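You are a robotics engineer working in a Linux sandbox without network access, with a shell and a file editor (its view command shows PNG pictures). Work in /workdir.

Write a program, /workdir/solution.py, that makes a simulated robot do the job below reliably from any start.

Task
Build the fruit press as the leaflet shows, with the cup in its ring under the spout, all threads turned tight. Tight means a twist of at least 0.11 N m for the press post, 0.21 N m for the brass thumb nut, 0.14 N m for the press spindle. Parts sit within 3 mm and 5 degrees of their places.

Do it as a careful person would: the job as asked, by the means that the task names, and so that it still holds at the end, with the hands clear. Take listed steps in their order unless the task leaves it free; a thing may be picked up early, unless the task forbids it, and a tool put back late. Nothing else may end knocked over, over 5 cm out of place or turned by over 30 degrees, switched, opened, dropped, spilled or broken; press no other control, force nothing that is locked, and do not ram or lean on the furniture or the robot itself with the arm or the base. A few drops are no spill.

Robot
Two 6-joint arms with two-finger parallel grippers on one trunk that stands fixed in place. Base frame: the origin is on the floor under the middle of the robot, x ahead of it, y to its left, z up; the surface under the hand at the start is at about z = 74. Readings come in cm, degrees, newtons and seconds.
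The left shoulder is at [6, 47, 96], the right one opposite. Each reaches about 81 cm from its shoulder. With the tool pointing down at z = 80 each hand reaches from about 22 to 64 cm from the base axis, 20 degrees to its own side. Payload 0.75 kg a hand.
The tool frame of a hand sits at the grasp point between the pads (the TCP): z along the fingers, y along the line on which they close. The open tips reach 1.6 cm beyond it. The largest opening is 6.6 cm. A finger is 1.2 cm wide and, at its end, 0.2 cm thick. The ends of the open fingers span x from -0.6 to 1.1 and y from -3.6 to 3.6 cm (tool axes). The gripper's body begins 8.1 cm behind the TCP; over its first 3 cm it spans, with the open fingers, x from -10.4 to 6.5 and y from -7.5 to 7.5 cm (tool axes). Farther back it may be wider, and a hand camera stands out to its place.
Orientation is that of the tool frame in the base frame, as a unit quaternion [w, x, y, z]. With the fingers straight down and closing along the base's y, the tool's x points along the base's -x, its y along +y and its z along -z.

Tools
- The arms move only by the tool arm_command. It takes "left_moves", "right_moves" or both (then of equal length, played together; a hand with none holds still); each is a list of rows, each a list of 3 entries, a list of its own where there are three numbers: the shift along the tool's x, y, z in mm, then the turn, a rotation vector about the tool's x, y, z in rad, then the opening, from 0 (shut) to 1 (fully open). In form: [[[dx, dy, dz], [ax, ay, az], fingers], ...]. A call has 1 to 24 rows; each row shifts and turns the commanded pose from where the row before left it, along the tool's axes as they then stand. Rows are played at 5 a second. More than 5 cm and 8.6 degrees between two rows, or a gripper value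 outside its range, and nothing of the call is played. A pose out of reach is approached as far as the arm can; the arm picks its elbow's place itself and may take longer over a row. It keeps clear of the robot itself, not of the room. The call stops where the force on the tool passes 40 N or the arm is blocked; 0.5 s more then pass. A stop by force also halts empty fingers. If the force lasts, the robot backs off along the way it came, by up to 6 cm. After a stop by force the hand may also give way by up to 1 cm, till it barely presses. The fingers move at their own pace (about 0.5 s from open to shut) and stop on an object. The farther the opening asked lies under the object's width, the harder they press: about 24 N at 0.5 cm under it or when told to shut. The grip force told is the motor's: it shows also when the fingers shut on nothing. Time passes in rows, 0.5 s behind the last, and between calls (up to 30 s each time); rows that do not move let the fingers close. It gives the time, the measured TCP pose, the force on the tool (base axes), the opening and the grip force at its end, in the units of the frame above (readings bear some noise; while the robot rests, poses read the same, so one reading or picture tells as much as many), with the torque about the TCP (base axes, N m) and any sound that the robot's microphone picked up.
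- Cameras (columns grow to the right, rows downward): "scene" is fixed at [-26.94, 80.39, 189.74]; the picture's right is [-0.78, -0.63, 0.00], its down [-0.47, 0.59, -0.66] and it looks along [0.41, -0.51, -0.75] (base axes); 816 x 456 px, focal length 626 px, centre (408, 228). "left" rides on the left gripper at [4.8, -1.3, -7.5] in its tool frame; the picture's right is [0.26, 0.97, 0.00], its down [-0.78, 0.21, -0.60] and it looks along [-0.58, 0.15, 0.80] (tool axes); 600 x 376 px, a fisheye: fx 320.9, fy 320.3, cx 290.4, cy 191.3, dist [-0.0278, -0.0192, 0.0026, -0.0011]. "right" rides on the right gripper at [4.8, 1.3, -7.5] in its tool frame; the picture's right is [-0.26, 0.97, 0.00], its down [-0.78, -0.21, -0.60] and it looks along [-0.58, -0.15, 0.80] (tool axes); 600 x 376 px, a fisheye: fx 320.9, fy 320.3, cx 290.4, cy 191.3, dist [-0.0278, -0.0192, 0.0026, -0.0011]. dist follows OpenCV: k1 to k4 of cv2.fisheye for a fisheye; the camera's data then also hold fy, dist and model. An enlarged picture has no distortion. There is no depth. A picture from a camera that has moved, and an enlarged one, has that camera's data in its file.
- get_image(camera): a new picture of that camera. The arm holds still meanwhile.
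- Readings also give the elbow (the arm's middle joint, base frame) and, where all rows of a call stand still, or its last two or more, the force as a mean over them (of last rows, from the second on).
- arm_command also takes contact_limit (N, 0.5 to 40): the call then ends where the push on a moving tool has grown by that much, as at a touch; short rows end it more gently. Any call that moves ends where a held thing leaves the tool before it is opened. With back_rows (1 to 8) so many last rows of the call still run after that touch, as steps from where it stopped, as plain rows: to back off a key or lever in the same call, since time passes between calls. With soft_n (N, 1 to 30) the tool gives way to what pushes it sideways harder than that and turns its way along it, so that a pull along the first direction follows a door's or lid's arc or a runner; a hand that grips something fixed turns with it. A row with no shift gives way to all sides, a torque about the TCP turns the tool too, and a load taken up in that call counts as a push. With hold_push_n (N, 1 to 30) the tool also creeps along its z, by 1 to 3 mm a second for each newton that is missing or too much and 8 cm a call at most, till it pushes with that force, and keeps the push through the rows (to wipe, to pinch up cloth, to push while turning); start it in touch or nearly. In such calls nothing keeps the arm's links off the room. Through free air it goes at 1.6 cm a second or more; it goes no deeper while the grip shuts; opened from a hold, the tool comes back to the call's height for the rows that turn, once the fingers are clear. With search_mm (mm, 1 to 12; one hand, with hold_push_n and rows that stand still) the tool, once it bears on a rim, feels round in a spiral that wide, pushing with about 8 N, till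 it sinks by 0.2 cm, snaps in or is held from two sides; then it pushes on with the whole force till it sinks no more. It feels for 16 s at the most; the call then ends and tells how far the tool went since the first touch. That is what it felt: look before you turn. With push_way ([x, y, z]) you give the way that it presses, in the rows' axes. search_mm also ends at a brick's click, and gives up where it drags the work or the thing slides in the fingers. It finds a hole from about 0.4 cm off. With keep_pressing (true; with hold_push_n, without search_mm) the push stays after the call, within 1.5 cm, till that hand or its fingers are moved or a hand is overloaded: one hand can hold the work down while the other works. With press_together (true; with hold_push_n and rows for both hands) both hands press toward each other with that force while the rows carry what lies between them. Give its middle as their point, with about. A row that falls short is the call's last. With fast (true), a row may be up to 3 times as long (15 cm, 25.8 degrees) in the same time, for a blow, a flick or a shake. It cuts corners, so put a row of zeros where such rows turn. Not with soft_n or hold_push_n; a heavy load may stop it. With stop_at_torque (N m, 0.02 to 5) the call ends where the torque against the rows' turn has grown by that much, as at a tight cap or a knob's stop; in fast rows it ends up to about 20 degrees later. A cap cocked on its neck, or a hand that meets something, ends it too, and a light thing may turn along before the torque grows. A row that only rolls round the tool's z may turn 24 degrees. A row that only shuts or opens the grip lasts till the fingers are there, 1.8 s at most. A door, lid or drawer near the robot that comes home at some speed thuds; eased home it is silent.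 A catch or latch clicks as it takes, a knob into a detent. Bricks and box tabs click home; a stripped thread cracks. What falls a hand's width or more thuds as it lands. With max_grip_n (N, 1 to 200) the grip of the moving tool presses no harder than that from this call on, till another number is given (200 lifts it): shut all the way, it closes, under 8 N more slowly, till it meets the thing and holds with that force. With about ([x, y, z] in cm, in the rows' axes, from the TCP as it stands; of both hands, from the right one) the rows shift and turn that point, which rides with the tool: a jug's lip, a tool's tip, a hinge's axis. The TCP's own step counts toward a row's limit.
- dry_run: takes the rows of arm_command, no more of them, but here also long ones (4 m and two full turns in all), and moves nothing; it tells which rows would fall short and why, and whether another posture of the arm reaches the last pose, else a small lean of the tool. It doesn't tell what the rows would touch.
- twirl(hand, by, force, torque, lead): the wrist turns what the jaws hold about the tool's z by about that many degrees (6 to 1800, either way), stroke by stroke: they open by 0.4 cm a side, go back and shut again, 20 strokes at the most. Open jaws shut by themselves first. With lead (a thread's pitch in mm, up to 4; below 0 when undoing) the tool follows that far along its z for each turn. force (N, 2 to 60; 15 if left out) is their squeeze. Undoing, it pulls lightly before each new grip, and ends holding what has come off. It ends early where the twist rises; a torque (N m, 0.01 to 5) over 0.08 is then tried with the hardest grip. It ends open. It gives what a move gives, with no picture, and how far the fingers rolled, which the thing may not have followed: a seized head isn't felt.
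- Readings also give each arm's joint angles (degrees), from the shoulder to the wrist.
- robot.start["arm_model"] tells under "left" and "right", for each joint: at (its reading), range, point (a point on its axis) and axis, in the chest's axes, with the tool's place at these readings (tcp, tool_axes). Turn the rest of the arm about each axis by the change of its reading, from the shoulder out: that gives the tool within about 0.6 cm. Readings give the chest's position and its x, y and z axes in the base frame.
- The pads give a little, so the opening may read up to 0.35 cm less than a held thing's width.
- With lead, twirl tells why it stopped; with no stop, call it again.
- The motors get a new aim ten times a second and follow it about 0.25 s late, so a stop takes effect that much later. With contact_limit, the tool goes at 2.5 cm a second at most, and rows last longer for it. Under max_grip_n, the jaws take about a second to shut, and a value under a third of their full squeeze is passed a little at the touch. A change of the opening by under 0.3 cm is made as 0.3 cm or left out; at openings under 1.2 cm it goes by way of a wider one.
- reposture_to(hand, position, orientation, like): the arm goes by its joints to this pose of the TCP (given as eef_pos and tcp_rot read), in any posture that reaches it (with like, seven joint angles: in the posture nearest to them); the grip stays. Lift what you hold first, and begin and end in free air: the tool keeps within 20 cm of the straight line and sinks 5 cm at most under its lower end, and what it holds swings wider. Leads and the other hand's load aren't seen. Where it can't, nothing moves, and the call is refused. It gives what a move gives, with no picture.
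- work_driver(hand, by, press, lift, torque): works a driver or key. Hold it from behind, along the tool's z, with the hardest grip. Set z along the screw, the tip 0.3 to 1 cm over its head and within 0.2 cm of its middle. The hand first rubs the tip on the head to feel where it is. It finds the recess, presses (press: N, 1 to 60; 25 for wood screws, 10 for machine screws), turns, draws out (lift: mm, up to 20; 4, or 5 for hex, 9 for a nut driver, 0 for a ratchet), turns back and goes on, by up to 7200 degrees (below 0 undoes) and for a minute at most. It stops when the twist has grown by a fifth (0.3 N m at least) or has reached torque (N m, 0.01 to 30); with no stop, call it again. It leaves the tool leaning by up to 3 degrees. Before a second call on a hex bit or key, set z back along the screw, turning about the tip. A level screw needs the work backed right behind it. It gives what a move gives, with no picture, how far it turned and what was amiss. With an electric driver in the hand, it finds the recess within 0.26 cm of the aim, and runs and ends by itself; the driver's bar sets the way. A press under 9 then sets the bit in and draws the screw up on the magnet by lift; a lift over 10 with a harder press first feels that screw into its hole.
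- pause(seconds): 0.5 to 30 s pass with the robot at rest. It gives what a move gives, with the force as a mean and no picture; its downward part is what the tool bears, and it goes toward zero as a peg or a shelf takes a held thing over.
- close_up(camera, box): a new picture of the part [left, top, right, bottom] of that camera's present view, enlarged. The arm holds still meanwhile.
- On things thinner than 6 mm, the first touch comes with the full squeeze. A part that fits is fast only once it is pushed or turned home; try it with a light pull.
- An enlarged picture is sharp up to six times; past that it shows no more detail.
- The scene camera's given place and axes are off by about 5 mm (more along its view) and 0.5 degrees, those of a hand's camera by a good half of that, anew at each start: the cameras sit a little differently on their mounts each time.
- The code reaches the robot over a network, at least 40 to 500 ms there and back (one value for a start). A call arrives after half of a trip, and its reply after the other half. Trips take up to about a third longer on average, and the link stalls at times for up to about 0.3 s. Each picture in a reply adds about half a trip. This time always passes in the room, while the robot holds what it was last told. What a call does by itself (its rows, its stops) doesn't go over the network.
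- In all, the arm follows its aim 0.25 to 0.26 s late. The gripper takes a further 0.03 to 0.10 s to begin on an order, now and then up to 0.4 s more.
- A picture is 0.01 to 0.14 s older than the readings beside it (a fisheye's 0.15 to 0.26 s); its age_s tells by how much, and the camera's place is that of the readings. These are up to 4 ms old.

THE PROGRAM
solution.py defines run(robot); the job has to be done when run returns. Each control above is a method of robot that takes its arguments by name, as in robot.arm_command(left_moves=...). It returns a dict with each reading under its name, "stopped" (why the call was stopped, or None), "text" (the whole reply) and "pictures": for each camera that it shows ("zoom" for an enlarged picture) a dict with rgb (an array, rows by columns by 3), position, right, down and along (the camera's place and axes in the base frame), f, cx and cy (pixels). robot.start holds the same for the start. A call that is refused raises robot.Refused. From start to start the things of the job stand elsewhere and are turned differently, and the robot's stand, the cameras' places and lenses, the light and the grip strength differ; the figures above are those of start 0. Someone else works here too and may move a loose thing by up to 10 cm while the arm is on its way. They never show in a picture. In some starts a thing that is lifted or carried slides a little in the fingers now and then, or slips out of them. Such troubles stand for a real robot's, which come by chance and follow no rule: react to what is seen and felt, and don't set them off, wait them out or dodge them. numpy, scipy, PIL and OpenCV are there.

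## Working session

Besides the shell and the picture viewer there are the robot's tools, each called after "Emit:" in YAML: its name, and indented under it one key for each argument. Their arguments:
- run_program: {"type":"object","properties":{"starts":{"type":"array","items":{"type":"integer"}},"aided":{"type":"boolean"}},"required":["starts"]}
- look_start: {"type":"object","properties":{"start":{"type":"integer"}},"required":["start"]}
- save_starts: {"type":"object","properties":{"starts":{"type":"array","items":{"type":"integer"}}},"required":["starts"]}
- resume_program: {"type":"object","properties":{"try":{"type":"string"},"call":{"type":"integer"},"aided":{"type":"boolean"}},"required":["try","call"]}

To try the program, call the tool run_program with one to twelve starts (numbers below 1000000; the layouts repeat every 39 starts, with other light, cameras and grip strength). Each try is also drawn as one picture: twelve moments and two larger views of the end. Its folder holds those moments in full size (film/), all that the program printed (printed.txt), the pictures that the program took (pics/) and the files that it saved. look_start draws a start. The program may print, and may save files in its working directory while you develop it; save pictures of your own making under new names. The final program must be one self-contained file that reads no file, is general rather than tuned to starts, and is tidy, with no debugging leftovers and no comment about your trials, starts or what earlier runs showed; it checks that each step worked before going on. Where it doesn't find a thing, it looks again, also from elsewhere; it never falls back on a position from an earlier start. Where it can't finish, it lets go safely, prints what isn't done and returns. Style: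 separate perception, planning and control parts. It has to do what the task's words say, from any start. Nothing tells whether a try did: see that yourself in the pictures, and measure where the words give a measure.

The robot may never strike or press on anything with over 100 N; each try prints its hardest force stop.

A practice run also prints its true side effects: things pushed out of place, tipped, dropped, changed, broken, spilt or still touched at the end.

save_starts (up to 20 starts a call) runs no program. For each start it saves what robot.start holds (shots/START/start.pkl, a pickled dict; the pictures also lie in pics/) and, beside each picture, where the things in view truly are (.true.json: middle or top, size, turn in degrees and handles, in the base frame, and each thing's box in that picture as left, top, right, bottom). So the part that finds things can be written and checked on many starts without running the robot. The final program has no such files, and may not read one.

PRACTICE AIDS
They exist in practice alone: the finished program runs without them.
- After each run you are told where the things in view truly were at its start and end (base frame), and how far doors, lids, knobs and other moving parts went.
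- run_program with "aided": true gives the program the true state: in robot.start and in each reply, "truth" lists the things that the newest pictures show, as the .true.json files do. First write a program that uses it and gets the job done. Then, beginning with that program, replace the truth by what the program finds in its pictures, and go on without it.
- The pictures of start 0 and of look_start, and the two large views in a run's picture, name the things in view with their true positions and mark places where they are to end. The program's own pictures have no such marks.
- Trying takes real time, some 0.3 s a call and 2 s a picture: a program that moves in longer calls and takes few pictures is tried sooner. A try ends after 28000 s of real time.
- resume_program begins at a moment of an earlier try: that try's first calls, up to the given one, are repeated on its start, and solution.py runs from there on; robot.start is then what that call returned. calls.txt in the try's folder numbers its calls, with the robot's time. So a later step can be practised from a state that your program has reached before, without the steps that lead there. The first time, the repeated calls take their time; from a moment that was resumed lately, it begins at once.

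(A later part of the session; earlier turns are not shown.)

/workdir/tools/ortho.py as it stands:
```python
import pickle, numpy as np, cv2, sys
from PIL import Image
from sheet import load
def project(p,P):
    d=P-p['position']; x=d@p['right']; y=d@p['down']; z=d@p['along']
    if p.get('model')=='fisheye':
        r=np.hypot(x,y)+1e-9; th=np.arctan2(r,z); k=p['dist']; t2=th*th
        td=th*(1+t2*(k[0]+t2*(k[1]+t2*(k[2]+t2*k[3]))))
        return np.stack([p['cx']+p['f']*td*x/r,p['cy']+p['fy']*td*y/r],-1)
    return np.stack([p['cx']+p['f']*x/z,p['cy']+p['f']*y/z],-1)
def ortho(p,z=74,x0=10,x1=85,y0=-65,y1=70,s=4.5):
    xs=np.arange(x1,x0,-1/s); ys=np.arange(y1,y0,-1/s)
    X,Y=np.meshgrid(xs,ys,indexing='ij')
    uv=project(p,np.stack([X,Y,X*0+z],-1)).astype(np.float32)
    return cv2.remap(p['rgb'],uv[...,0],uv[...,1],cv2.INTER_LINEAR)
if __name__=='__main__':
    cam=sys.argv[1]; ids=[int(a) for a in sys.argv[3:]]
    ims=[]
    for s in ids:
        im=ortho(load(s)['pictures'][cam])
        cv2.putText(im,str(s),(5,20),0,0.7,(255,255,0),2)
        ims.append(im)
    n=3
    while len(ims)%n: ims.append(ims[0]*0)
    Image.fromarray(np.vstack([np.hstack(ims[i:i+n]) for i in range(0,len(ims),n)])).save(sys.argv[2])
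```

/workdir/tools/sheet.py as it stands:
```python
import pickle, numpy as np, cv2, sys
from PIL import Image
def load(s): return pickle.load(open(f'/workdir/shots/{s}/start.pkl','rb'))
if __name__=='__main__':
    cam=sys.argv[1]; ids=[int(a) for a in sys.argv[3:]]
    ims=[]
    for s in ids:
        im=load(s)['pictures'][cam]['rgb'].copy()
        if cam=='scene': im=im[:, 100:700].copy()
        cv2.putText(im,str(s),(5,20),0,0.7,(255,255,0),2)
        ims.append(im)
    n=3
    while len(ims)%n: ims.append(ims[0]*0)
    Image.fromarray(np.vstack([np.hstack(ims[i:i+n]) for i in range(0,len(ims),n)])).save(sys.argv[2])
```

Emit:
run_program:
  starts: [2]

```text
start 2: the program crashed; ended at 52 s after 47 calls; force stops 0; side effects: none; picture: runs/004_start2/film.png
truly, at the start (base frame, cm): oak stave middle [41.9, 44.4, 79.7], turned -83.0 degrees; oak stave middle [42.4, 40.2, 79.7], turned -83.0 degrees; oak stave middle [43.0, 36.1, 79.7], turned -83.0 degrees; oak stave middle [43.5, 31.9, 79.7], turned -83.0 degrees; oak stave middle [44.0, 27.7, 79.7], turned -83.0 degrees; oak stave middle [47.5, 45.1, 79.7], turned -83.0 degrees; oak stave middle [48.0, 40.9, 79.7], turned -83.0 degrees; oak stave middle [48.5, 36.8, 79.7], turned -83.0 degrees; oak stave middle [49.0, 32.6, 79.7], turned -83.0 degrees; oak stave middle [49.5, 28.4, 79.7], turned -83.0 degrees; basket hoop middle [51.6, -19.8, 74.8], turned 2.0 degrees; pressing ram middle [30.0, 25.2, 79.6], turned 8.0 degrees; press yoke middle [30.9, -23.2, 75.0], turned -90.0 degrees; enamel juice cup middle [61.0, 39.1, 75.7], turned -21.0 degrees; press post middle [38.2, -16.1, 83.7], turned -91.0 degrees; brass thumb nut middle [38.1, -21.0, 77.5], turned -91.0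 degrees
truly, at the end (base frame, cm): oak stave middle [41.9, 44.4, 79.7], turned -83.0 degrees; oak stave middle [42.4, 40.2, 79.7], turned -83.0 degrees; oak stave middle [43.0, 36.1, 79.7], turned -83.0 degrees; oak stave middle [43.5, 31.9, 79.7], turned -83.0 degrees; oak stave middle [44.0, 27.7, 79.7], turned -83.0 degrees; oak stave middle [47.5, 45.1, 79.7], turned -83.0 degrees; oak stave middle [48.0, 40.9, 79.7], turned -83.0 degrees; oak stave middle [48.5, 36.8, 79.7], turned -83.0 degrees; oak stave middle [49.0, 32.6, 79.7], turned -83.0 degrees; oak stave middle [49.5, 28.4, 79.7], turned -83.0 degrees; basket hoop middle [51.6, -19.8, 74.8], turned 2.0 degrees; pressing ram middle [30.0, 25.2, 79.6], turned 8.0 degrees; press yoke middle [30.9, -23.2, 75.0], turned -90.0 degrees; enamel juice cup middle [61.0, 39.1, 75.7], turned -21.0 degrees; press post middle [38.2, -16.1, 83.7], turned -91.0 degrees; brass thumb nut middle [38.1, -21.0, 77.5], turned -91.0 degrees
0.7, 50.5] None None
[0, 0, 1.0] t 40.1 [40.57 -4.8  97.21] [-1.6   1.26  0.11] F [1.2, 2.1, -0.5] T [0.02, 0.01, -0.01] w 6.61 0.0 [50.7, 45.7, 0.0, 35.8, 0.0, 100.7, 50.5] None None
[0, 0, 1.0] t 41.1 [40.58 -4.79 97.24] [-1.6   1.26  0.11] F [2.7, 4.9, 0.7] T [-0.07, 0.08, 0.03] w 6.61 0.0 [50.7, 45.6, 0.0, 35.8, 0.0, 100.6, 50.5] None None
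[0, 0, 1.0] t 42.3 [40.62 -4.74 97.23] [-1.37  1.15  0.11] F [4.7, 6.5, 1.9] T [-0.03, 0.02, -0.03] w 6.61 0.0 [50.7, 45.6, 0.0, 35.9, 0.0, 100.4, 50.5] None None
[0, 0, -1.0] t 43.4 [40.61 -4.79 97.03] [-1.6   1.26  0.11] F [3.1, 2.7, 0.0] T [0.04, -0.07, -0.04] w 6.61 0.0 [50.7, 45.6, 0.0, 36.3, 0.0, 100.2, 50.5] None None
[0, 0, -1.0] t 44.5 [40.61 -4.79 97.07] [-1.49  1.15  0.11] F [2.1, 2.4, -1.1] T [0.12, -0.02, -0.05] w 6.61 0.0 [50.7, 45.5, 0.0, 36.3, 0.0, 100.2, 50.5] None None
[0, 0, -1.0] t 45.6 [40.55 -4.86 97.16] [-1.72  1.26  0.11] F [0.6, 0.4, -0.5] T [0.08, -0.01, 0.0] w 6.61 0.0 [50.7, 45.5, 0.0, 36.1, 0.0, 100.5, 50.5] None None
[0, 0, -1.0] t 46.6 [40.55 -4.87 97.36] [-1.72  1.26  0.11] F [-0.2, -1.0, -1.8] T [0.09, -0.04, 0.0] w 6.61 0.1 [50.7, 45.5, 0.0, 35.8, 0.0, 100.9, 50.5] None None
[0, 0, -1.0] t 47.7 [40.53 -4.91 97.44] [-1.72  1.37  0.11] F [-0.6, -0.7, -2.2] T [0.06, -0.04, 0.01] w 6.61 0.0 [50.7, 45.5, 0.0, 35.7, 0.0, 101.0, 50.5] None None
[0, 0, -1.0] t 48.8 [40.54 -4.87 97.87] [-1.37  1.15  0.11] F [-1.2, -1.7, -1.3] T [0.07, -0.03, 0.03] w 6.61 0.0 [50.7, 45.5, 0.0, 34.9, 0.0, 101.5, 50.5] None None
[0, 0, -1.0] t 49.8 [40.54 -4.86 97.9 ] [-1.37  1.15  0.11] F [0.7, 1.3, -0.9] T [0.01, 0.02, -0.04] w 6.61 0.0 [50.7, 45.4, 0.0, 34.9, 0.0, 101.5, 50.5] None None
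[0, 0, -1.0] t 50.9 [40.53 -4.89 97.98] [-1.49  1.15  0.11] F [-2.0, -1.9, -2.0] T [0.07, -0.05, 0.02] w 6.61 0.1 [50.7, 45.4, 0.0, 34.7, 0.0, 101.7, 50.5] None None
35.22938895225525
Traceback (most recent call last):
  File "solution.py", line 22, in run
    r=robot.get_image(camera='right'); show(r,h); print(time.time()-t0)
                                       ~~~~^^^^^
  File "solution.py", line 6, in show
    p,Q=pose(r,h)
        ~~~~^^^^^
  File "solution.py", line 4, in pose
    q=r[h+'_tcp_rot']; return np.array(r[h+'_eef_pos']),R.from_quat([*q[1:],q[0]])
      ~^^^^^^^^^^^^^^
KeyError: 'right_tcp_rot'
```

```bash
cd /workdir; cut -c1-170 runs/004_start2/printed.txt | head -60
```

```text
 t 0.0 [ 28.46  -4.7  106.73] [-0.8   0.34  0.34] F [-0.2, -0.5, -0.2] T [-0.02, 0.0, 0.01] w 6.61 0.0 [62.0, 27.1, 0.0, 50.0, 0.0, 103.8, 61.7] ['scene', 'right', 'left'
t: 0.9
left_eef_pos: [37.94, 23.42, 105.69]
left_tcp_rot: [-0.007, 0.001, 1.0, 0.003]
left_wrist_force: [0.2, -1.4, 0.8]
left_mean force: [1.02, -0.82, 0.32]
left_ft_torque: [0.04, -0.01, 0.01]
left_gripper_width: 6.61
left_gripper_force: 0.2
left_joint angles: [36.4, 8.0, 0.0, 80.6, 0.2, 92.4, 36.2]
left_elbow: [14.1, 40.99, 124.92]
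right_eef_pos: [28.42, -4.74, 106.8]
right_tcp_rot: [-0.004, -0.003, 1.0, -0.008]
right_wrist_force: [-2.8, -4.0, -2.7]
right_mean force: [-2.29, -4.26, -2.63]
right_ft_torque: [0.03, -0.08, 0.01]
right_gripper_width: 6.61
right_gripper_force: 0.0
right_joint angles: [62.0, 27.1, 0.0, 49.8, 0.0, 104.1, 61.7]
right_elbow: [14.91, -30.22, 120.01]
right joints allow a turn about the tool's z of: [110.0, -230.0]
chest position: [0.01, 0.0, 96.0]
chest axes: [[1.0, 0.0, 0.0], [0.0, 1.0, 0.0], [0.0, 0.0, 1.0]]
zero t 0.9 [ 28.42  -4.74 106.8 ] [-0.92  0.46  0.34] F [-2.8, -4.0, -2.7] T [0.03, -0.08, 0.01] w 6.61 0.0 [62.0, 27.1, 0.0, 49.8, 0.0, 104.1, 61.7] None None
0.6582705974578857
zero t 2.0 [ 28.43  -4.73 106.81] [-0.92  0.46  0.34] F [-2.0, -3.4, -1.9] T [0.02, -0.07, 0.0] w 6.61 0.1 [62.0, 27.1, 0.0, 49.8, 0.0, 104.1, 61.7] None None
+12x -8z t 3.7 [40.37 -4.96 98.89] [-0.8   0.69  0.  ] F [-3.2, -4.6, -1.4] T [0.02, -0.06, -0.05] w 6.61 0.0 [50.7, 44.3, 0.0, 35.1, 0.0, 101.7, 50.7] None None
pause t 5.6 [40.37 -4.95 98.88] [-0.8   0.69  0.  ] F [-2.5, -3.2, -0.4] T [-0.03, -0.06, -0.02] w 6.61 0.1 [50.7, 44.3, 0.0, 35.1, 0.0, 101.7, 50.7] None None
[1.0, 0, 0] t 6.6 [40.44 -4.89 98.88] [-0.8   0.57  0.  ] F [-3.8, -5.0, -1.6] T [0.02, -0.06, -0.03] w 6.61 0.0 [50.7, 44.5, 0.0, 34.6, 0.0, 101.9, 50.7] None None
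[1.0, 0, 0] t 7.7 [40.42 -4.86 98.88] [-0.8   0.57  0.11] F [-1.8, -2.4, -0.7] T [-0.02, -0.02, 0.01] w 6.61 0.0 [50.8, 44.6, 0.0, 34.6, 0.0, 101.9, 50.7] None None
[1.0, 0, 0] t 8.9 [40.25 -4.8  98.47] [-1.03  0.8   0.23] F [3.3, 4.5, 1.6] T [-0.07, 0.05, -0.01] w 6.61 0.0 [50.9, 44.6, 0.0, 35.3, 0.0, 101.4, 50.7] None None
[1.0, 0, 0] t 10.0 [40.18 -4.71 98.22] [-1.15  0.92  0.23] F [2.7, 3.1, 0.9] T [-0.02, 0.09, -0.02] w 6.61 0.1 [51.0, 44.5, 0.0, 35.9, 0.0, 101.0, 50.8] None None
[1.0, 0, 0] t 11.0 [40.09 -4.74 97.86] [-1.37  1.15  0.23] F [4.8, 5.6, 0.8] T [-0.07, 0.1, 0.02] w 6.61 0.0 [51.1, 44.5, 0.0, 36.6, 0.0, 100.7, 50.9] None None
[1.0, 0, 0] t 12.1 [40.   -4.71 97.59] [-1.6   1.26  0.23] F [6.4, 6.1, 1.9] T [-0.07, 0.06, 0.01] w 6.61 0.0 [51.2, 44.5, 0.0, 37.2, 0.0, 100.3, 50.9] None None
[-1.0, 0, 0] t 13.2 [39.99 -4.73 97.54] [-1.6   1.26  0.23] F [4.2, 4.4, 0.2] T [-0.01, 0.05, -0.01] w 6.61 0.1 [51.2, 44.5, 0.0, 37.4, 0.0, 100.3, 50.9] None None
[-1.0, 0, 0] t 14.2 [39.99 -4.72 97.57] [-1.6   1.26  0.23] F [1.3, 0.8, -0.5] T [0.03, 0.01, -0.04] w 6.61 0.0 [51.2, 44.4, 0.0, 37.4, 0.0, 100.3, 50.9] None None
[-1.0, 0, 0] t 15.3 [40.02 -4.7  98.02] [-1.26  1.15  0.23] F [-1.9, -1.7, -2.5] T [0.06, -0.04, 0.01] w 6.61 0.1 [51.2, 44.4, 0.0, 36.6, 0.0, 100.7, 50.9] None None
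[-1.0, 0, 0] t 16.4 [40.06 -4.64 98.42] [-1.03  0.8   0.23] F [-3.8, -4.5, -1.3] T [0.1, -0.03, 0.02] w 6.61 0.2 [51.2, 44.4, 0.0, 35.7, 0.0, 101.2, 50.9] None None
[-1.0, 0, 0] t 17.4 [40.12 -4.7  98.47] [-1.03  0.8   0.23] F [-2.1, -3.1, -1.1] T [0.03, -0.05, -0.02] w 6.61 0.0 [51.1, 44.4, 0.0, 35.7, 0.0, 101.2, 50.9] None None
[-1.0, 0, 0] t 18.5 [40.22 -4.62 98.89] [-0.57  0.46  0.23] F [-3.8, -5.9, -0.9] T [0.07, -0.02, 0.0] w 6.61 0.0 [51.1, 44.5, 0.0, 34.6, 0.0, 101.7, 50.8] None None
[-1.0, 0, 0] t 19.6 [40.36 -4.58 98.87] [-0.57  0.46  0.23] F [-5.0, -5.8, -3.1] T [0.07, 0.0, 0.02] w 6.61 0.1 [51.0, 45.0, 0.0, 33.7, 0.0, 102.1, 50.8] None None
[-1.0, 0, 0] t 20.6 [40.45 -4.6  98.84] [-0.57  0.46  0.23] F [-5.8, -5.4, -2.0] T [0.12, 0.01, 0.01] w 6.61 0.0 [50.9, 45.2, 0.0, 33.5, 0.0, 102.1, 50.7] None None
[0, 1.0, 0] t 21.7 [40.51 -4.52 98.82] [-0.57  0.46  0.23] F [-4.8, -5.7, -1.6] T [0.05, -0.06, -0.01] w 6.61 0.1 [50.9, 45.6, 0.0, 32.7, 0.0, 102.5, 50.7] None None
[0, 1.0, 0] t 23.0 [40.56 -4.51 98.92] [-0.57  0.46  0.23] F [-0.3, -1.0, -0.8] T [0.0, 0.02, -0.01] w 6.61 0.2 [50.9, 46.0, 0.0, 31.8, 0.0, 103.0, 50.7] None None
[0, 1.0, 0] t 24.1 [40.59 -4.48 98.9 ] [-0.57  0.46  0.23] F [-4.3, -5.6, -3.5] T [0.09, -0.03, 0.01] w 6.61 0.0 [50.9, 46.3, 0.0, 31.3, 0.0, 103.2, 50.7] None None
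[0, 1.0, 0] t 25.1 [40.6  -4.46 98.9 ] [-0.57  0.46  0.23] F [-3.3, -5.6, -3.6] T [0.05, -0.02, 0.03] w 6.61 0.0 [50.9, 46.4, 0.0, 31.1, 0.0, 103.3, 50.7] None None
[0, 1.0, 0] t 26.2 [40.68 -4.34 98.84] [-0.57  0.46  0.23] F [-3.9, -5.3, -1.4] T [0.05, -0.05, 0.04] w 6.61 0.0 [50.9, 47.2, 0.0, 29.7, 0.0, 103.9, 50.7] None None
[0, 1.0, 0] t 27.3 [40.69 -4.33 98.82] [-0.57  0.46  0.23] F [-4.7, -5.4, -2.2] T [0.03, -0.02, 0.01] w 6.61 0.1 [50.9, 47.2, 0.0, 29.7, 0.0, 103.9, 50.7] None None
[0, -1.0, 0] t 28.4 [40.69 -4.32 98.82] [-0.57  0.46  0.23] F [-4.4, -5.7, -2.2] T [0.08, -0.04, 0.0] w 6.61 0.0 [50.9, 47.3, 0.0, 29.6, 0.0, 103.9, 50.7] None None
[0, -1.0, 0] t 29.5 [40.71 -4.27 98.75] [-0.57  0.46  0.23] F [1.8, 1.0, 1.0] T [-0.05, 0.06, 0.01] w 6.61 0.1 [50.9, 47.3, 0.0, 29.8, 0.0, 103.7, 50.7] None None
[0, -1.0, 0] t 30.5 [40.67 -4.31 98.52] [-0.8   0.57  0.23] F [3.1, 3.7, 0.9] T [-0.09, 0.07, 0.0] w 6.61 0.0 [50.9, 47.3, 0.0, 30.2, 0.0, 103.6, 50.7] None None
[0, -1.0, 0] t 31.6 [40.65 -4.36 98.11] [-1.26  0.92  0.23] F [4.0, 4.7, 2.2] T [-0.07, 0.0, 0.01] w 6.61 0.0 [50.9, 47.2, 0.0, 31.1, 0.0, 103.2, 50.7] None None
[0, -1.0, 0] t 32.7 [40.56 -4.46 97.61] [-1.6   1.26  0.23] F [6.2, 6.1, 1.1] T [-0.04, 0.0, -0.03] w 6.61 0.2 [50.9, 47.2, 0.0, 32.1, 0.0, 102.7, 50.7] None None
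[0, -1.0, 0] t 33.7 [40.6  -4.53 97.47] [-1.72  1.26  0.23] F [5.6, 7.4, 1.5] T [-0.09, 0.07, -0.02] w 6.61 0.0 [50.8, 47.0, 0.0, 32.8, 0.0, 102.4, 50.6] None None
[0, -1.0, 0] t 34.7 [40.58 -4.61 97.49] [-1.72  1.26  0.23] F [6.2, 7.3, 2.3] T [-0.05, 0.07, 0.01] w 6.61 0.1 [50.8, 46.7, 0.0, 33.3, 0.0, 102.1, 50.6] None None
[0, -1.0, 0] t 35.8 [40.61 -4.72 97.52] [-1.6   1.26  0.23] F [5.4, 8.2, 2.1] T [-0.03, 0.04, 0.02] w 6.61 0.1 [50.7, 46.4, 0.0, 33.8, 0.0, 101.9, 50.5] None None
[0, 0, 1.0] t 36.9 [40.56 -4.79 97.44] [-1.72  1.26  0.11] F [5.5, 6.1, 1.3] T [-0.12, 0.09, -0.02] w 6.61 0.1 [50.7, 45.9, 0.0, 34.9, 0.0, 101.4, 50.5] None None
[0, 0, 1.0] t 37.9 [40.56 -4.78 97.25] [-1.72  1.26  0.11] F [6.1, 7.2, 1.9] T [-0.03, 0.05, -0.01] w 6.61 0.0 [50.7, 45.8, 0.0, 35.4, 0.0, 100.9, 50.5] None None
[0, 0, 1.0] t 39.0 [40.57 -4.79 97.2 ] [-1.6   1.26  0.11] F [6.3, 7.3, 2.3] T [-0.08, 0.06, 0.04] w 6.61 0.1 [50.7, 45.7, 0.0, 35.8, 0.0, 100.7, 50.5] None None
[0, 0, 1.0] t 40.1 [40.57 -4.8  97.21] [-1.6   1.26  0.11] F [1.2, 2.1, -0.5] T [0.02, 0.01, -0.01] w 6.61 0.0 [50.7, 45.7, 0.0, 35.8, 0.0, 100.7, 50.5] None None
```

```bash
cd /workdir; cat > tools/basepos.py <<'E'
import pickle, numpy as np, cv2
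from ortho import *
for s in range(39):
    d=load(s)
    im=ortho(d['pictures']['scene'],z=82,s=4)
    hsv=cv2.cvtColor(im,cv2.COLOR_RGB2HSV)
    red=(((hsv[...,0]<6)|(hsv[...,0]>170))&(hsv[...,1]>110)).astype(np.float32)
    k=np.zeros((71,71),np.float32); cv2.circle(k,(35,35),34,1,-1)
    sc=cv2.filter2D(red,-1,k); i,j=np.unravel_index(sc.argmax(),sc.shape)
    c=np.array([85-i/4,70-j/4])
    m=d['arm_model']
    L=np.array(m['left']['point'][1]);Rr=np.array(m['right']['point'][1])
    print(s,c,round(sc.max()/k.sum(),2),L,Rr,'dist L %.1f R %.1f'%(np.linalg.norm(c-L[:2]),np.linalg.norm(c-Rr[:2])),d['pictures']['scene']['position'],d['chest position'][2])
E
python3 tools/basepos.py
```

```text
0 [39.25  7.75] 0.51 [ 6. 47.  0.] [  6. -47.   0.] dist L 51.4 R 64.1 [-26.94  80.39 189.74] 96.01
1 [47.   3.5] 0.54 [ 6. 47.  0.] [  6. -47.   0.] dist L 59.8 R 65.0 [ 17.41 -51.21 171.36] 95.99
2 [45.   1.5] 0.92 [ 6. 47.  0.] [  6. -47.   0.] dist L 59.9 R 62.2 [ 23.68 -70.9  158.96] 96.0
3 [40.5   3.25] 0.89 [ 6. 47.  0.] [  6. -47.   0.] dist L 55.7 R 61.0 [-35.75 156.33 227.22] 95.97
4 [35.75  2.75] 0.27 [ 6. 47.  0.] [  6. -47.   0.] dist L 53.3 R 58.0 [ -46.78 -109.99  208.69] 95.99
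5 [48.75 -3.  ] 0.86 [ 6. 47.  0.] [  6. -47.   0.] dist L 65.8 R 61.3 [ 36.03 -77.48 154.78] 95.99
6 [47.25 -4.5 ] 0.48 [ 6. 47.  0.] [  6. -47.   0.] dist L 66.0 R 59.2 [ 11.21 -52.77 186.82] 95.99
7 [38.5   2.25] 0.34 [ 6. 47.  0.] [  6. -47.   0.] dist L 55.3 R 59.0 [-24.86  70.99 199.08] 96.01
8 [49.5  3. ] 0.89 [ 6. 47.  0.] [  6. -47.   0.] dist L 61.9 R 66.3 [  0.66 -67.09 215.94] 96.01
9 [50.   -2.25] 0.85 [ 6. 47.  0.] [  6. -47.   0.] dist L 66.0 R 62.8 [  27.55 -112.63  168.39] 96.0
10 [40.75 14.75] 0.47 [ 6. 47.  0.] [  6. -47.   0.] dist L 47.4 R 70.9 [-22.18  69.5  153.55] 96.0
11 [55.75  4.  ] 0.86 [ 6. 47.  0.] [  6. -47.   0.] dist L 65.8 R 71.2 [ 46.95 -81.26 149.09] 96.01
12 [45.25  7.25] 0.89 [ 6. 47.  0.] [  6. -47.   0.] dist L 55.9 R 67.0 [ 16.95 -80.54 143.49] 96.0
13 [45.25  0.5 ] 0.87 [ 6. 47.  0.] [  6. -47.   0.] dist L 60.9 R 61.6 [ 15.36 -83.4  142.01] 96.01
14 [53.25  8.25] 0.81 [ 6. 47.  0.] [  6. -47.   0.] dist L 61.1 R 72.7 [  7.84  86.93 160.69] 96.01
15 [45.5   5.75] 0.85 [ 6. 47.  0.] [  6. -47.   0.] dist L 57.1 R 65.9 [ 32.84 -76.93 151.23] 95.98
16 [51.75 10.25] 0.53 [ 6. 47.  0.] [  6. -47.   0.] dist L 58.7 R 73.3 [ 20.59 -46.76 176.84] 96.01
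17 [55.5   8.25] 0.83 [ 6. 47.  0.] [  6. -47.   0.] dist L 62.9 R 74.2 [ 11.64 -71.75 196.25] 96.01
18 [45.75  3.75] 0.92 [ 6. 47.  0.] [  6. -47.   0.] dist L 58.7 R 64.5 [ 29.72 -65.85 166.59] 95.99
19 [51.25 -3.5 ] 0.84 [ 6. 47.  0.] [  6. -47.   0.] dist L 67.8 R 62.8 [-10.76  72.23 182.51] 96.0
20 [46.25  6.5 ] 0.86 [ 6. 47.  0.] [  6. -47.   0.] dist L 57.1 R 67.0 [ 25.98 -59.96 172.38] 96.0
21 [50.    9.25] 0.87 [ 6. 47.  0.] [  6. -47.   0.] dist L 58.0 R 71.4 [ 26.42  86.38 142.31] 96.0
22 [56. -5.] 0.63 [ 6. 47.  0.] [  6. -47.   0.] dist L 72.1 R 65.3 [ 18.22 -44.11 191.45] 95.99
23 [44.5  3. ] 0.93 [ 6. 47.  0.] [  6. -47.   0.] dist L 58.5 R 63.1 [ 17.34 -73.5  153.08] 96.0
24 [49.    7.75] 0.61 [ 6. 47.  0.] [  6. -47.   0.] dist L 58.2 R 69.6 [-69.54 -80.35 186.68] 96.0
25 [44.5  13.25] 0.91 [ 6. 47.  0.] [  6. -47.   0.] dist L 51.2 R 71.5 [ 26.87  95.49 144.25] 96.0
26 [49.75 10.  ] 0.71 [ 6. 47.  0.] [  6. -47.   0.] dist L 57.3 R 71.9 [ 25.68 -71.79 203.45] 96.01
27 [37.   -3.75] 0.38 [ 6. 47.  0.] [  6. -47.   0.] dist L 59.5 R 53.2 [-18.31  71.72 188.07] 96.01
28 [52.25 -1.5 ] 0.69 [ 6. 47.  0.] [  6. -47.   0.] dist L 67.0 R 64.9 [  2.13 -77.77 198.62] 95.99
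29 [40.5  7. ] 0.79 [ 6. 47.  0.] [  6. -47.   0.] dist L 52.8 R 64.1 [-64.61 -74.   202.57] 95.99
30 [51.75 14.25] 0.29 [ 6. 47.  0.] [  6. -47.   0.] dist L 56.3 R 76.5 [ 14.66 -42.13 170.94] 96.0
31 [55.5  6. ] 0.72 [ 6. 47.  0.] [  6. -47.   0.] dist L 64.3 R 72.5 [-14.58 -90.95 227.32] 95.99
32 [35.75  0.  ] 0.28 [ 6. 47.  0.] [  6. -47.   0.] dist L 55.6 R 55.6 [ -50.65 -110.74  208.97] 96.0
33 [50.25 13.75] 0.81 [ 6. 47.  0.] [  6. -47.   0.] dist L 55.4 R 75.2 [  7.18 -92.86 167.76] 96.01
34 [37.75 14.  ] 0.84 [ 6. 47.  0.] [  6. -47.   0.] dist L 45.8 R 68.8 [-28.06 -75.39 178.38] 96.0
35 [40.5   3.75] 0.94 [ 6. 47.  0.] [  6. -47.   0.] dist L 55.3 R 61.4 [  22.73 -147.4   185.6 ] 95.99
36 [40.5   3.25] 0.31 [ 6. 47.  0.] [  6. -47.   0.] dist L 55.7 R 61.0 [  3.64 -60.2  169.65] 96.01
37 [41.25  7.25] 0.57 [ 6. 47.  0.] [  6. -47.   0.] dist L 53.1 R 64.7 [-25.88  73.8  196.87] 95.99
38 [56.75 13.5 ] 0.95 [ 6. 47.  0.] [  6. -47.   0.] dist L 60.8 R 79.0 [ 42.38 -59.87 163.52] 95.99
```

```bash
cd /workdir
cat > tools/kin0.py <<'E'
import pickle, numpy as np
from scipy.spatial.transform import Rotation as R
from scipy.optimize import least_squares
from sheet import load
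D=[load(s) for s in range(39)]
def rot(a,d): return R.from_rotvec(np.radians(d)*np.array(a,float)).as_matrix()
def fk(h,q,p):
    sg=1 if h=='left' else -1
    Q=rot([0,0,-sg],q[0])@rot([0,1,0],q[1]+p[3])
    x=np.array([6,47*sg,96.])+Q@[0,0,p[0]]
    e=x.copy()
    Q=rot([0,0,-sg],q[0])@rot([0,1,0],q[1]+q[3])
    x=x+Q@[0,0,p[1]]
    Q=Q@rot([0,0,-sg],q[4])@rot([0,1,0],q[5])
    x=x+Q@[0,0,p[2]]
    Q=Q@rot([0,0,-sg],q[6])
    return x,Q,e
def res(p,show=False):
    o=[]
    for d in D:
        for h in ['left','right']:
            x,Q,e=fk(h,d['arm_model'][h]['at'],p)
            o+=list(x-d[h+'_eef_pos'])
            if show:
                q=d[h+'_tcp_rot']; Rt=R.from_quat([*q[1:],q[0]]).as_matrix()
                print(h,(x-d[h+'_eef_pos']).round(2),(e-d[h+'_elbow']).round(2),np.degrees(R.from_matrix(Q@Rt.T).as_rotvec()).round(2))
    return np.array(o)
r=least_squares(res,[30.594,30,20,11.31]); print(r.x,r.fun.std()); D=D[:5]; res(r.x,True)
E
python3 tools/kin0.py
```

```text
[30.57286716 30.00004773 19.95793784 11.24879355] 0.012856825776112451
left [-0.   -0.01  0.01] [-0.04  0.03 -0.04] [ 0.04  0.03 -0.06]
right [-0.01  0.01 -0.02] [-0.02  0.05  0.02] [-0.03  0.02 -0.03]
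left [-0.01 -0.01  0.01] [-0.03 -0.02 -0.05] [-0.04  0.03 -0.  ]
right [-0.03 -0.01  0.  ] [-0.01 -0.04 -0.04] [-0.07  0.09  0.06]
left [-0.   -0.02 -0.  ] [-0.01  0.05 -0.05] [ 0.    0.01 -0.05]
right [ 0.    0.   -0.01] [-0.01 -0.03 -0.03] [0.02 0.11 0.01]
left [0.   0.   0.01] [-0.01 -0.   -0.06] [ 0.07  0.09 -0.01]
right [ 0.01  0.02 -0.01] [0.03 0.05 0.03] [0.03 0.09 0.03]
left [0.   0.01 0.01] [0.01 0.03 0.01] [-0.02  0.03 -0.09]
right [-0.02  0.   -0.04] [ 0.03  0.01 -0.02] [-0.02  0.14  0.01]
```

```bash
cd /workdir; mkdir -p dev; cat > dev/k0.py <<'E'
import numpy as np, time, pickle, cv2
from scipy.spatial.transform import Rotation
def rot(v): return Rotation.from_rotvec(v).as_matrix()
def rotvec(M): return Rotation.from_matrix(M).as_rotvec()
def rx(d): return rot([np.radians(d),0,0])
def ry(d): return rot([0,np.radians(d),0])
def rz(d): return rot([0,0,np.radians(d)])
def frame(p=(0,0,0),R=np.eye(3)):
    T=np.eye(4); T[:3,:3]=R; T[:3,3]=p; return T
inv=np.linalg.inv
SIDE={'left':1,'right':-1}
L1,L2,L3,BEND=30.594,30.0,19.97,11.31
def fk(h,q):
    s=SIDE[h]; W=rz(-s*q[0])
    p=np.array([6,47*s,96.])+W@ry(q[1]+BEND)@[0,0,L1]
    Q=W@ry(q[1]+q[2]); p=p+Q[:,2]*L2
    Q=Q@rz(-s*q[3])@ry(q[4]); p=p+Q[:,2]*L3
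    return frame(p,Q@rz(-s*q[5]))
def ik(h,T):
    s=SIDE[h]; w=T[:3,3]-L3*T[:3,2]-[6,47*s,96.]
    az=np.degrees(np.arctan2(w[1],w[0])); r=np.hypot(w[0],w[1]); d=np.hypot(r,w[2])
    c=(d*d-L1*L1-L2*L2)/(2*L1*L2)
    if c>1: return None
    e=np.arccos(c); a=np.arctan2(r,w[2])-np.arctan2(L2*np.sin(e),L1+L2*np.cos(e))
    q1=np.degrees(a)-BEND; q2=np.degrees(e)+BEND
    M=(rz(az)@ry(q1+q2)).T@T[:3,:3]
    q4=np.degrees(np.arccos(np.clip(M[2,2],-1,1))); q3=np.degrees(np.arctan2(M[1,2],M[0,2])); q5=np.degrees(np.arctan2(M[2,1],-M[2,0]))
    return np.array([-s*az,q1,q2,-s*q3,q4,-s*q5])
def read(r,h):
    q=r[h+'_tcp_rot']; return frame(r[h+'_eef_pos'],Rotation.from_quat([*q[1:],q[0]]).as_matrix())
def joints(r,h): return np.delete(np.array(r[h+'_joint angles']),2)
def tool(p,az=0,tilt=0,roll=0): return frame(p,rz(az)@ry(180-tilt)@rz(roll))
class Arm:
    def __init__(s,robot,h):
        s.robot,s.h=robot,h; s.r=robot.start; s.cmd=read(s.r,h); s.open=1.0; s.log=[]
    def rows(s,Ts):
        out=[]; c=s.cmd
        for T in Ts:
            D=inv(c)@T; out.append([list(map(float,D[:3,3]*10)),list(map(float,rotvec(D[:3,:3]))),s.open]); c=T
        return out
    def play(s,Ts,**kw):
        for i in range(0,len(Ts),24):
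            s.r=s.robot.arm_command(**{s.h+'_moves':s.rows(Ts[i:i+24])},**kw); s.cmd=Ts[i:i+24][-1]
            if s.r['stopped']: print('STOP',s.r['stopped']); break
        return s.r
    def jmove(s,T,step=6):
        a=ik(s.h,s.cmd); b=ik(s.h,T)
        n=1
        while True:
            Ts=[s.cmd]+[fk(s.h,a+(b-a)*k/n) for k in range(1,n+1)]
            if all(np.linalg.norm((inv(A)@B)[:3,3])<4.5 and np.degrees(np.linalg.norm(rotvec((inv(A)@B)[:3,:3])))<8 for A,B in zip(Ts,Ts[1:])): break
            n+=1
        return s.play(Ts[1:])
    def line(s,T,step=2.0,**kw):
        D=inv(s.cmd)@T; v=rotvec(D[:3,:3]); n=int(max(1,np.ceil(np.linalg.norm(D[:3,3])/step),np.ceil(np.degrees(np.linalg.norm(v))/8)))
        return s.play([s.cmd@frame(D[:3,3]*k/n,rot(v*k/n)) for k in range(1,n+1)],**kw)
    @property
    def T(s): return read(s.r,s.h)
    @property
    def q(s): return joints(s.r,s.h)
    def show(s,tag=''):
        qc=ik(s.h,s.cmd)
        print(tag,'t',s.r['t'],'p',s.T[:3,3],'dp',(s.T[:3,3]-s.cmd[:3,3]).round(2),'q',s.q,'dq',(s.q-qc).round(2) if qc is not None else None,'F',s.r[s.h+'_wrist_force'],'w',s.r[s.h+'_gripper_width'],flush=True)
    def shot(s,box=None,tag=''):
        r=s.robot.close_up(camera=s.h,box=box) if box else s.robot.get_image(camera=s.h)
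        p=r['pictures']['zoom' if box else s.h]
        s.log.append(dict(tag=tag,pic=p,T=s.T,q=s.q,cmd=s.cmd.copy(),h=s.h,w=s.r[s.h+'_gripper_width'],F=s.r[s.h+'_wrist_force']))
        return p
E
cat > dev/e1.py <<'E'
def run(robot):
    L=Arm(robot,'left'); Rr=Arm(robot,'right')
    Rr.jmove(tool([25,-45,105]))
    c=np.array([37.75,14,82]); az0=np.degrees(np.arctan2(c[1]-47,c[0]-6))
    t0=time.time()
    L.jmove(tool([c[0]-5,c[1]+5,105],az0)); L.show()
    p=L.shot(); print(time.time()-t0)
    for box in ([0,0,600,376],[150,50,450,238],[150,0,450,188],[0,0,300,188],[200,0,400,376]):
        p=L.shot(box); print(box,{k:(v if k!='rgb' else v.shape) for k,v in p.items()},time.time()-t0)
    pickle.dump(L.log,open('log.pkl','wb'))
    import os; print(os.getcwd(),os.path.exists('/workdir/dev/k0.py'))
E
cat dev/k0.py dev/e1.py > solution.py
```

```text
(no output)
```

Emit:
run_program:
  starts: [34]
  aided: true

```text
start 34: the program ran to its end; ended at 10 s after 8 calls; force stops 0; side effects: none; picture: runs/005_start34/film.png
truly, at the start (base frame, cm): oak stave middle [39.5, 52.5, 79.7], turned -92.0 degrees; oak stave middle [39.4, 48.3, 79.7], turned -92.0 degrees; oak stave middle [39.3, 44.1, 79.7], turned -92.0 degrees; oak stave middle [39.2, 39.9, 79.7], turned -92.0 degrees; oak stave middle [39.1, 35.7, 79.7], turned -92.0 degrees; oak stave middle [45.1, 52.3, 79.7], turned -92.0 degrees; oak stave middle [45.0, 48.1, 79.7], turned -92.0 degrees; oak stave middle [44.9, 43.9, 79.7], turned -92.0 degrees; oak stave middle [44.8, 39.7, 79.7], turned -92.0 degrees; oak stave middle [44.7, 35.5, 79.7], turned -92.0 degrees; basket hoop middle [51.4, -10.1, 74.8], turned 174.0 degrees; pressing ram middle [27.9, 40.1, 79.6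], turned -108.0 degrees; press yoke middle [24.8, -15.2, 75.0], turned -84.0 degrees; enamel juice cup middle [39.2, 63.2, 75.7], turned 60.0 degrees; press post middle [33.4, -6.0, 83.7], turned -91.0 degrees; brass thumb nut middle [33.4, -10.9, 77.5], turned -91.0 degrees
truly, at the end (base frame, cm): oak stave middle [39.5, 52.5, 79.7], turned -92.0 degrees; oak stave middle [39.4, 48.3, 79.7], turned -92.0 degrees; oak stave middle [39.3, 44.1, 79.7], turned -92.0 degrees; oak stave middle [39.2, 39.9, 79.7], turned -92.0 degrees; oak stave middle [39.1, 35.7, 79.7], turned -92.0 degrees; oak stave middle [45.1, 52.3, 79.7], turned -92.0 degrees; oak stave middle [45.0, 48.1, 79.7], turned -92.0 degrees; oak stave middle [44.9, 43.9, 79.7], turned -92.0 degrees; oak stave middle [44.8, 39.7, 79.7], turned -92.0 degrees; oak stave middle [44.7, 35.5, 79.7], turned -92.0 degrees; basket hoop middle [51.4, -10.1, 74.8], turned 174.0 degrees; pressing ram middle [27.9, 40.1, 79.6], turned -108.0 degrees; press yoke middle [24.8, -15.2, 75.0], turned -84.0 degrees; enamel juice cup middle [39.2, 63.2, 75.7], turned 60.0 degrees; press post middle [33.4, -6.0, 83.7], turned -91.0 degrees; brass thumb nut middle [33.4, -10.9, 77.5], turned -91.0 degrees
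 t 5.9 p [ 32.67  19.25 104.99] dp [-0.08  0.25 -0.01] q [46.2  5.1 85.7 -0.1 89.5  0.2] dq [-0.11 -0.16  0.29 -0.1   0.17 -0.  ] F [-2.8, 2.3, -2.5] w 6.59
3.1701431274414062
[0, 0, 600, 376] {'position': array([ 28.42,  21.8 , 112.5 ]), 'right': array([0.5178, 0.8555, 0.004 ]), 'down': array([ 0.6862, -0.4181,  0.5952]), 'along': array([ 0.5108, -0.3055, -0.8036]), 'f': 139.9, 'cx': 299.8, 'cy': 299.8, 'age_s': 0.183, 'rgb': (600, 600, 3)} 4.363853693008423
[150, 50, 450, 238] {'position': array([ 28.44,  21.77, 112.49]), 'right': array([0.5178, 0.8555, 0.0041]), 'down': array([ 0.6863, -0.4183,  0.595 ]), 'along': array([ 0.5106, -0.3053, -0.8037]), 'f': 538.9, 'cx': 276.4, 'cy': 399.5, 'age_s': 0.184, 'rgb': (600, 600, 3)} 5.567944526672363
[150, 0, 450, 188] {'position': array([ 28.44,  21.77, 112.49]), 'right': array([0.5179, 0.8555, 0.004 ]), 'down': array([ 0.6862, -0.4182,  0.5953]), 'along': array([ 0.5108, -0.3055, -0.8035]), 'f': 494.6, 'cx': 275.8, 'cy': 496.8, 'age_s': 0.171, 'rgb': (600, 600, 3)} 6.702174186706543
[0, 0, 300, 188] {'position': array([ 28.45,  21.76, 112.5 ]), 'right': array([0.5179, 0.8555, 0.004 ]), 'down': array([ 0.686 , -0.4181,  0.5955]), 'along': array([ 0.511 , -0.3057, -0.8033]), 'f': 275.3, 'cx': 590.2, 'cy': 590.2, 'age_s': 0.158, 'rgb': (600, 600, 3)} 7.876298904418945
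[200, 0, 400, 376] {'position': array([ 28.45,  21.76, 112.51]), 'right': array([0.518 , 0.8554, 0.0039]), 'down': array([ 0.6859, -0.4181,  0.5957]), 'along': array([ 0.5111, -0.3058, -0.8032]), 'f': 419.4, 'cx': 283.1, 'cy': 306.9, 'age_s': 0.181, 'rgb': (600, 600, 3)} 9.162445068359375
/workdir/runs/005_start34 True
```

```bash
cd /workdir; python3 - <<'E'
import pickle,numpy as np
from PIL import Image
L=pickle.load(open('runs/005_start34/log.pkl','rb'))
ims=[l['pic']['rgb'] for l in L]
ims[0]=np.vstack([ims[0],np.zeros((224,600,3),np.uint8)])
Image.fromarray(np.vstack([np.hstack(ims[:3]),np.hstack(ims[3:6])])).save('view/a.png')
E
```

```text
(no output)
```

View /workdir/view/a.png

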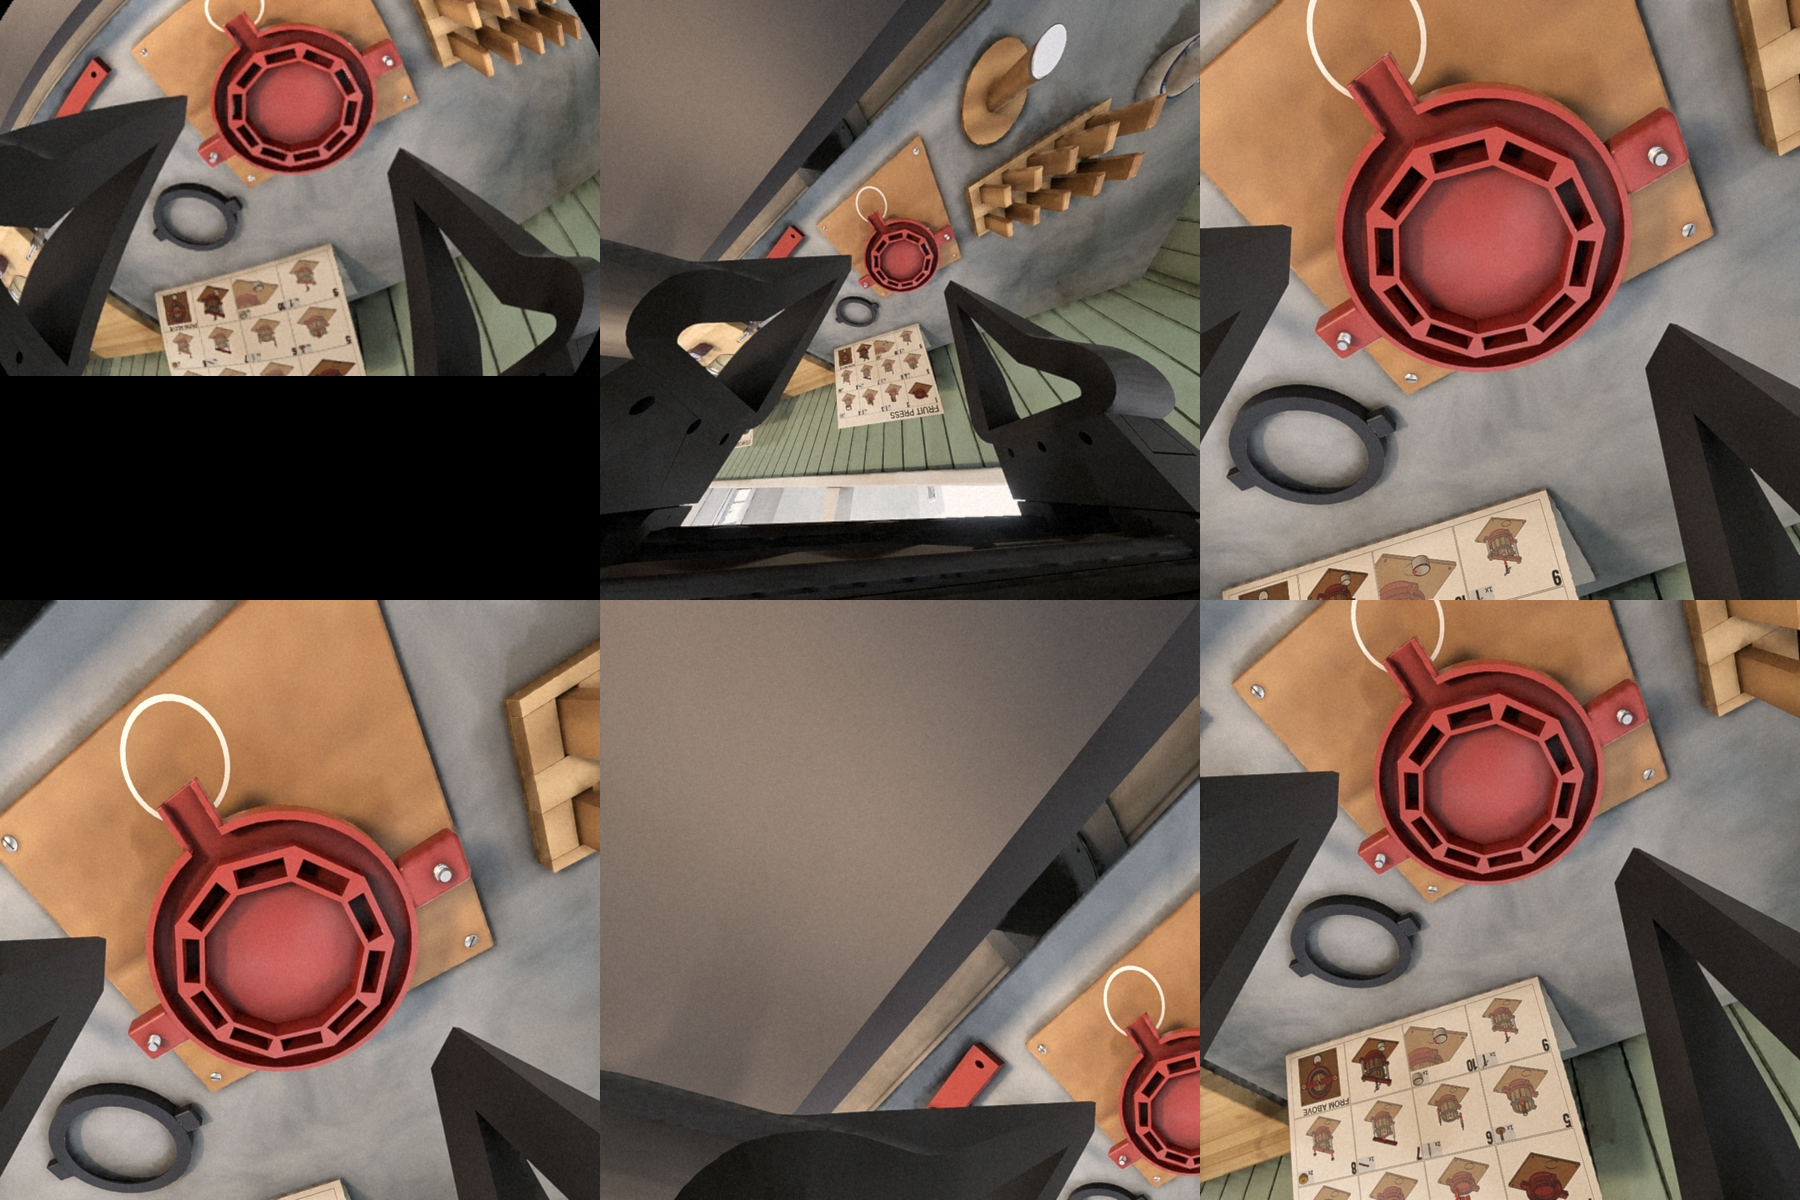

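```bash
cd /workdir; cat > dev/e2.py <<'E'
def view(A,target,daz,tilt,dist,roll=0,box=(150,0,450,250),tag='',off=0.0):
    s=SIDE[A.h]; az=np.degrees(np.arctan2(target[1]-47*s,target[0]-6))+daz
    T=tool([0,0,0],az,tilt,roll); T[:3,3]=np.array(target)-T[:3,:3]@[off,0,dist]
    q=ik(A.h,T)
    if q is None or abs(q[5])>170 or q[4]>124 or q[2]>170 or q[1]<-100: print('skip',tag,q); return
    up=A.cmd.copy(); up[2,3]=max(up[2,3],100)
    if ik(A.h,up) is not None and up[2,3]>A.cmd[2,3]: A.line(up,4)
    up=T.copy(); up[2,3]=max(T[2,3],100)
    if ik(A.h,up) is None: up=T
    A.jmove(up)
    if up[2,3]>T[2,3]: A.line(T,3)
    A.robot.pause(seconds=0.5); A.r=A.robot.pause(seconds=0.5)
    A.shot(list(box),tag)
def run(robot):
    L=Arm(robot,'left'); Rr=Arm(robot,'right')
    Rr.jmove(tool([25,-45,105]))
    c=[37.75,14,81]
    for daz,tilt,dist,roll in [(0,0,14,0),(0,0,14,90),(0,0,14,-90),(0,0,14,160),(0,0,14,-160),(0,0,22,0),(0,20,16,0),(0,40,18,0),(0,40,18,160),(0,40,18,-160),(0,40,18,90),(0,40,18,-90),(60,35,18,0),(-60,35,18,0),(0,0,9,0),(0,0,9,60),(0,-20,16,0)]:
        view(L,c,daz,tilt,dist,roll,box=(110,0,490,250),tag=f'base {daz} {tilt} {dist} {roll}',off=-2)
    for tag,c in [('stave',[42,44,82]),('ram',[27.9,40.1,81]),('cup',[39.2,63.2,76])]:
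        for daz,tilt,dist,roll in [(0,0,14,0),(0,0,14,90),(60,25,14,0),(-60,25,14,0)]:
            view(L,c,daz,tilt,dist,roll,tag=tag,off=-2)
    L.line(frame(L.cmd[:3,3]*[1,1,0]+[0,0,105],L.cmd[:3,:3])); L.jmove(tool([25,45,105]))
    for tag,c,d in [('hoop',[51.4,-10.1,75],16),('yoke',[24.8,-15.2,76],22),('rack',[33.4,-15.7,82],18),('spindle',[45,-33,75],10)]:
        for daz,tilt,dist,roll in [(0,0,d,0),(0,0,d,90),(0,0,d,-90),(-50,25,d,0)]:
            view(Rr,c,daz,tilt,dist,roll,tag=tag,off=-2,box=(110,0,490,250) if tag!='spindle' else (150,0,450,250))
    view(Rr,[62,-18,85],0,20,20,0,tag='leaf',off=-10,box=(150,50,450,350))
    for b in ([150,50,300,200],[300,50,450,200],[150,170,300,320],[300,170,450,320]): Rr.shot(b,'leaf')
    pickle.dump(L.log+Rr.log,open('log.pkl','wb'))
E
cat dev/k0.py dev/e2.py > solution.py
```

```text
(no output)
```

Emit:
run_program:
  starts: [34]
  aided: true

```text
start 34: the program ran to its end; ended at 500 s after 269 calls; force stops 0; side effects: none; picture: runs/006_start34/film.png
truly, at the start (base frame, cm): oak stave middle [39.5, 52.5, 79.7], turned -92.0 degrees; oak stave middle [39.4, 48.3, 79.7], turned -92.0 degrees; oak stave middle [39.3, 44.1, 79.7], turned -92.0 degrees; oak stave middle [39.2, 39.9, 79.7], turned -92.0 degrees; oak stave middle [39.1, 35.7, 79.7], turned -92.0 degrees; oak stave middle [45.1, 52.3, 79.7], turned -92.0 degrees; oak stave middle [45.0, 48.1, 79.7], turned -92.0 degrees; oak stave middle [44.9, 43.9, 79.7], turned -92.0 degrees; oak stave middle [44.8, 39.7, 79.7], turned -92.0 degrees; oak stave middle [44.7, 35.5, 79.7], turned -92.0 degrees; basket hoop middle [51.4, -10.1, 74.8], turned 174.0 degrees; pressing ram middle [27.9, 40.1, 79.6], turned -108.0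 degrees; press yoke middle [24.8, -15.2, 75.0], turned -84.0 degrees; enamel juice cup middle [39.2, 63.2, 75.7], turned 60.0 degrees; press post middle [33.4, -6.0, 83.7], turned -91.0 degrees; brass thumb nut middle [33.4, -10.9, 77.5], turned -91.0 degrees
truly, at the end (base frame, cm): oak stave middle [39.5, 52.5, 79.7], turned -92.0 degrees; oak stave middle [39.4, 48.3, 79.7], turned -92.0 degrees; oak stave middle [39.3, 44.1, 79.7], turned -92.0 degrees; oak stave middle [39.2, 39.9, 79.7], turned -92.0 degrees; oak stave middle [39.1, 35.7, 79.7], turned -92.0 degrees; oak stave middle [45.1, 52.3, 79.7], turned -92.0 degrees; oak stave middle [45.0, 48.1, 79.7], turned -92.0 degrees; oak stave middle [44.9, 43.9, 79.7], turned -92.0 degrees; oak stave middle [44.8, 39.7, 79.7], turned -92.0 degrees; oak stave middle [44.7, 35.5, 79.7], turned -92.0 degrees; basket hoop middle [51.4, -10.1, 74.8], turned 174.0 degrees; pressing ram middle [27.9, 40.1, 79.6], turned -108.0 degrees; press yoke middle [24.8, -15.2, 75.0], turned -84.0 degrees; enamel juice cup middle [39.2, 63.2, 75.7], turned 60.0 degrees; press post middle [33.4, -6.0, 83.7], turned -91.0 degrees; brass thumb nut middle [33.4, -10.9, 77.5], turned -91.0 degrees
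```

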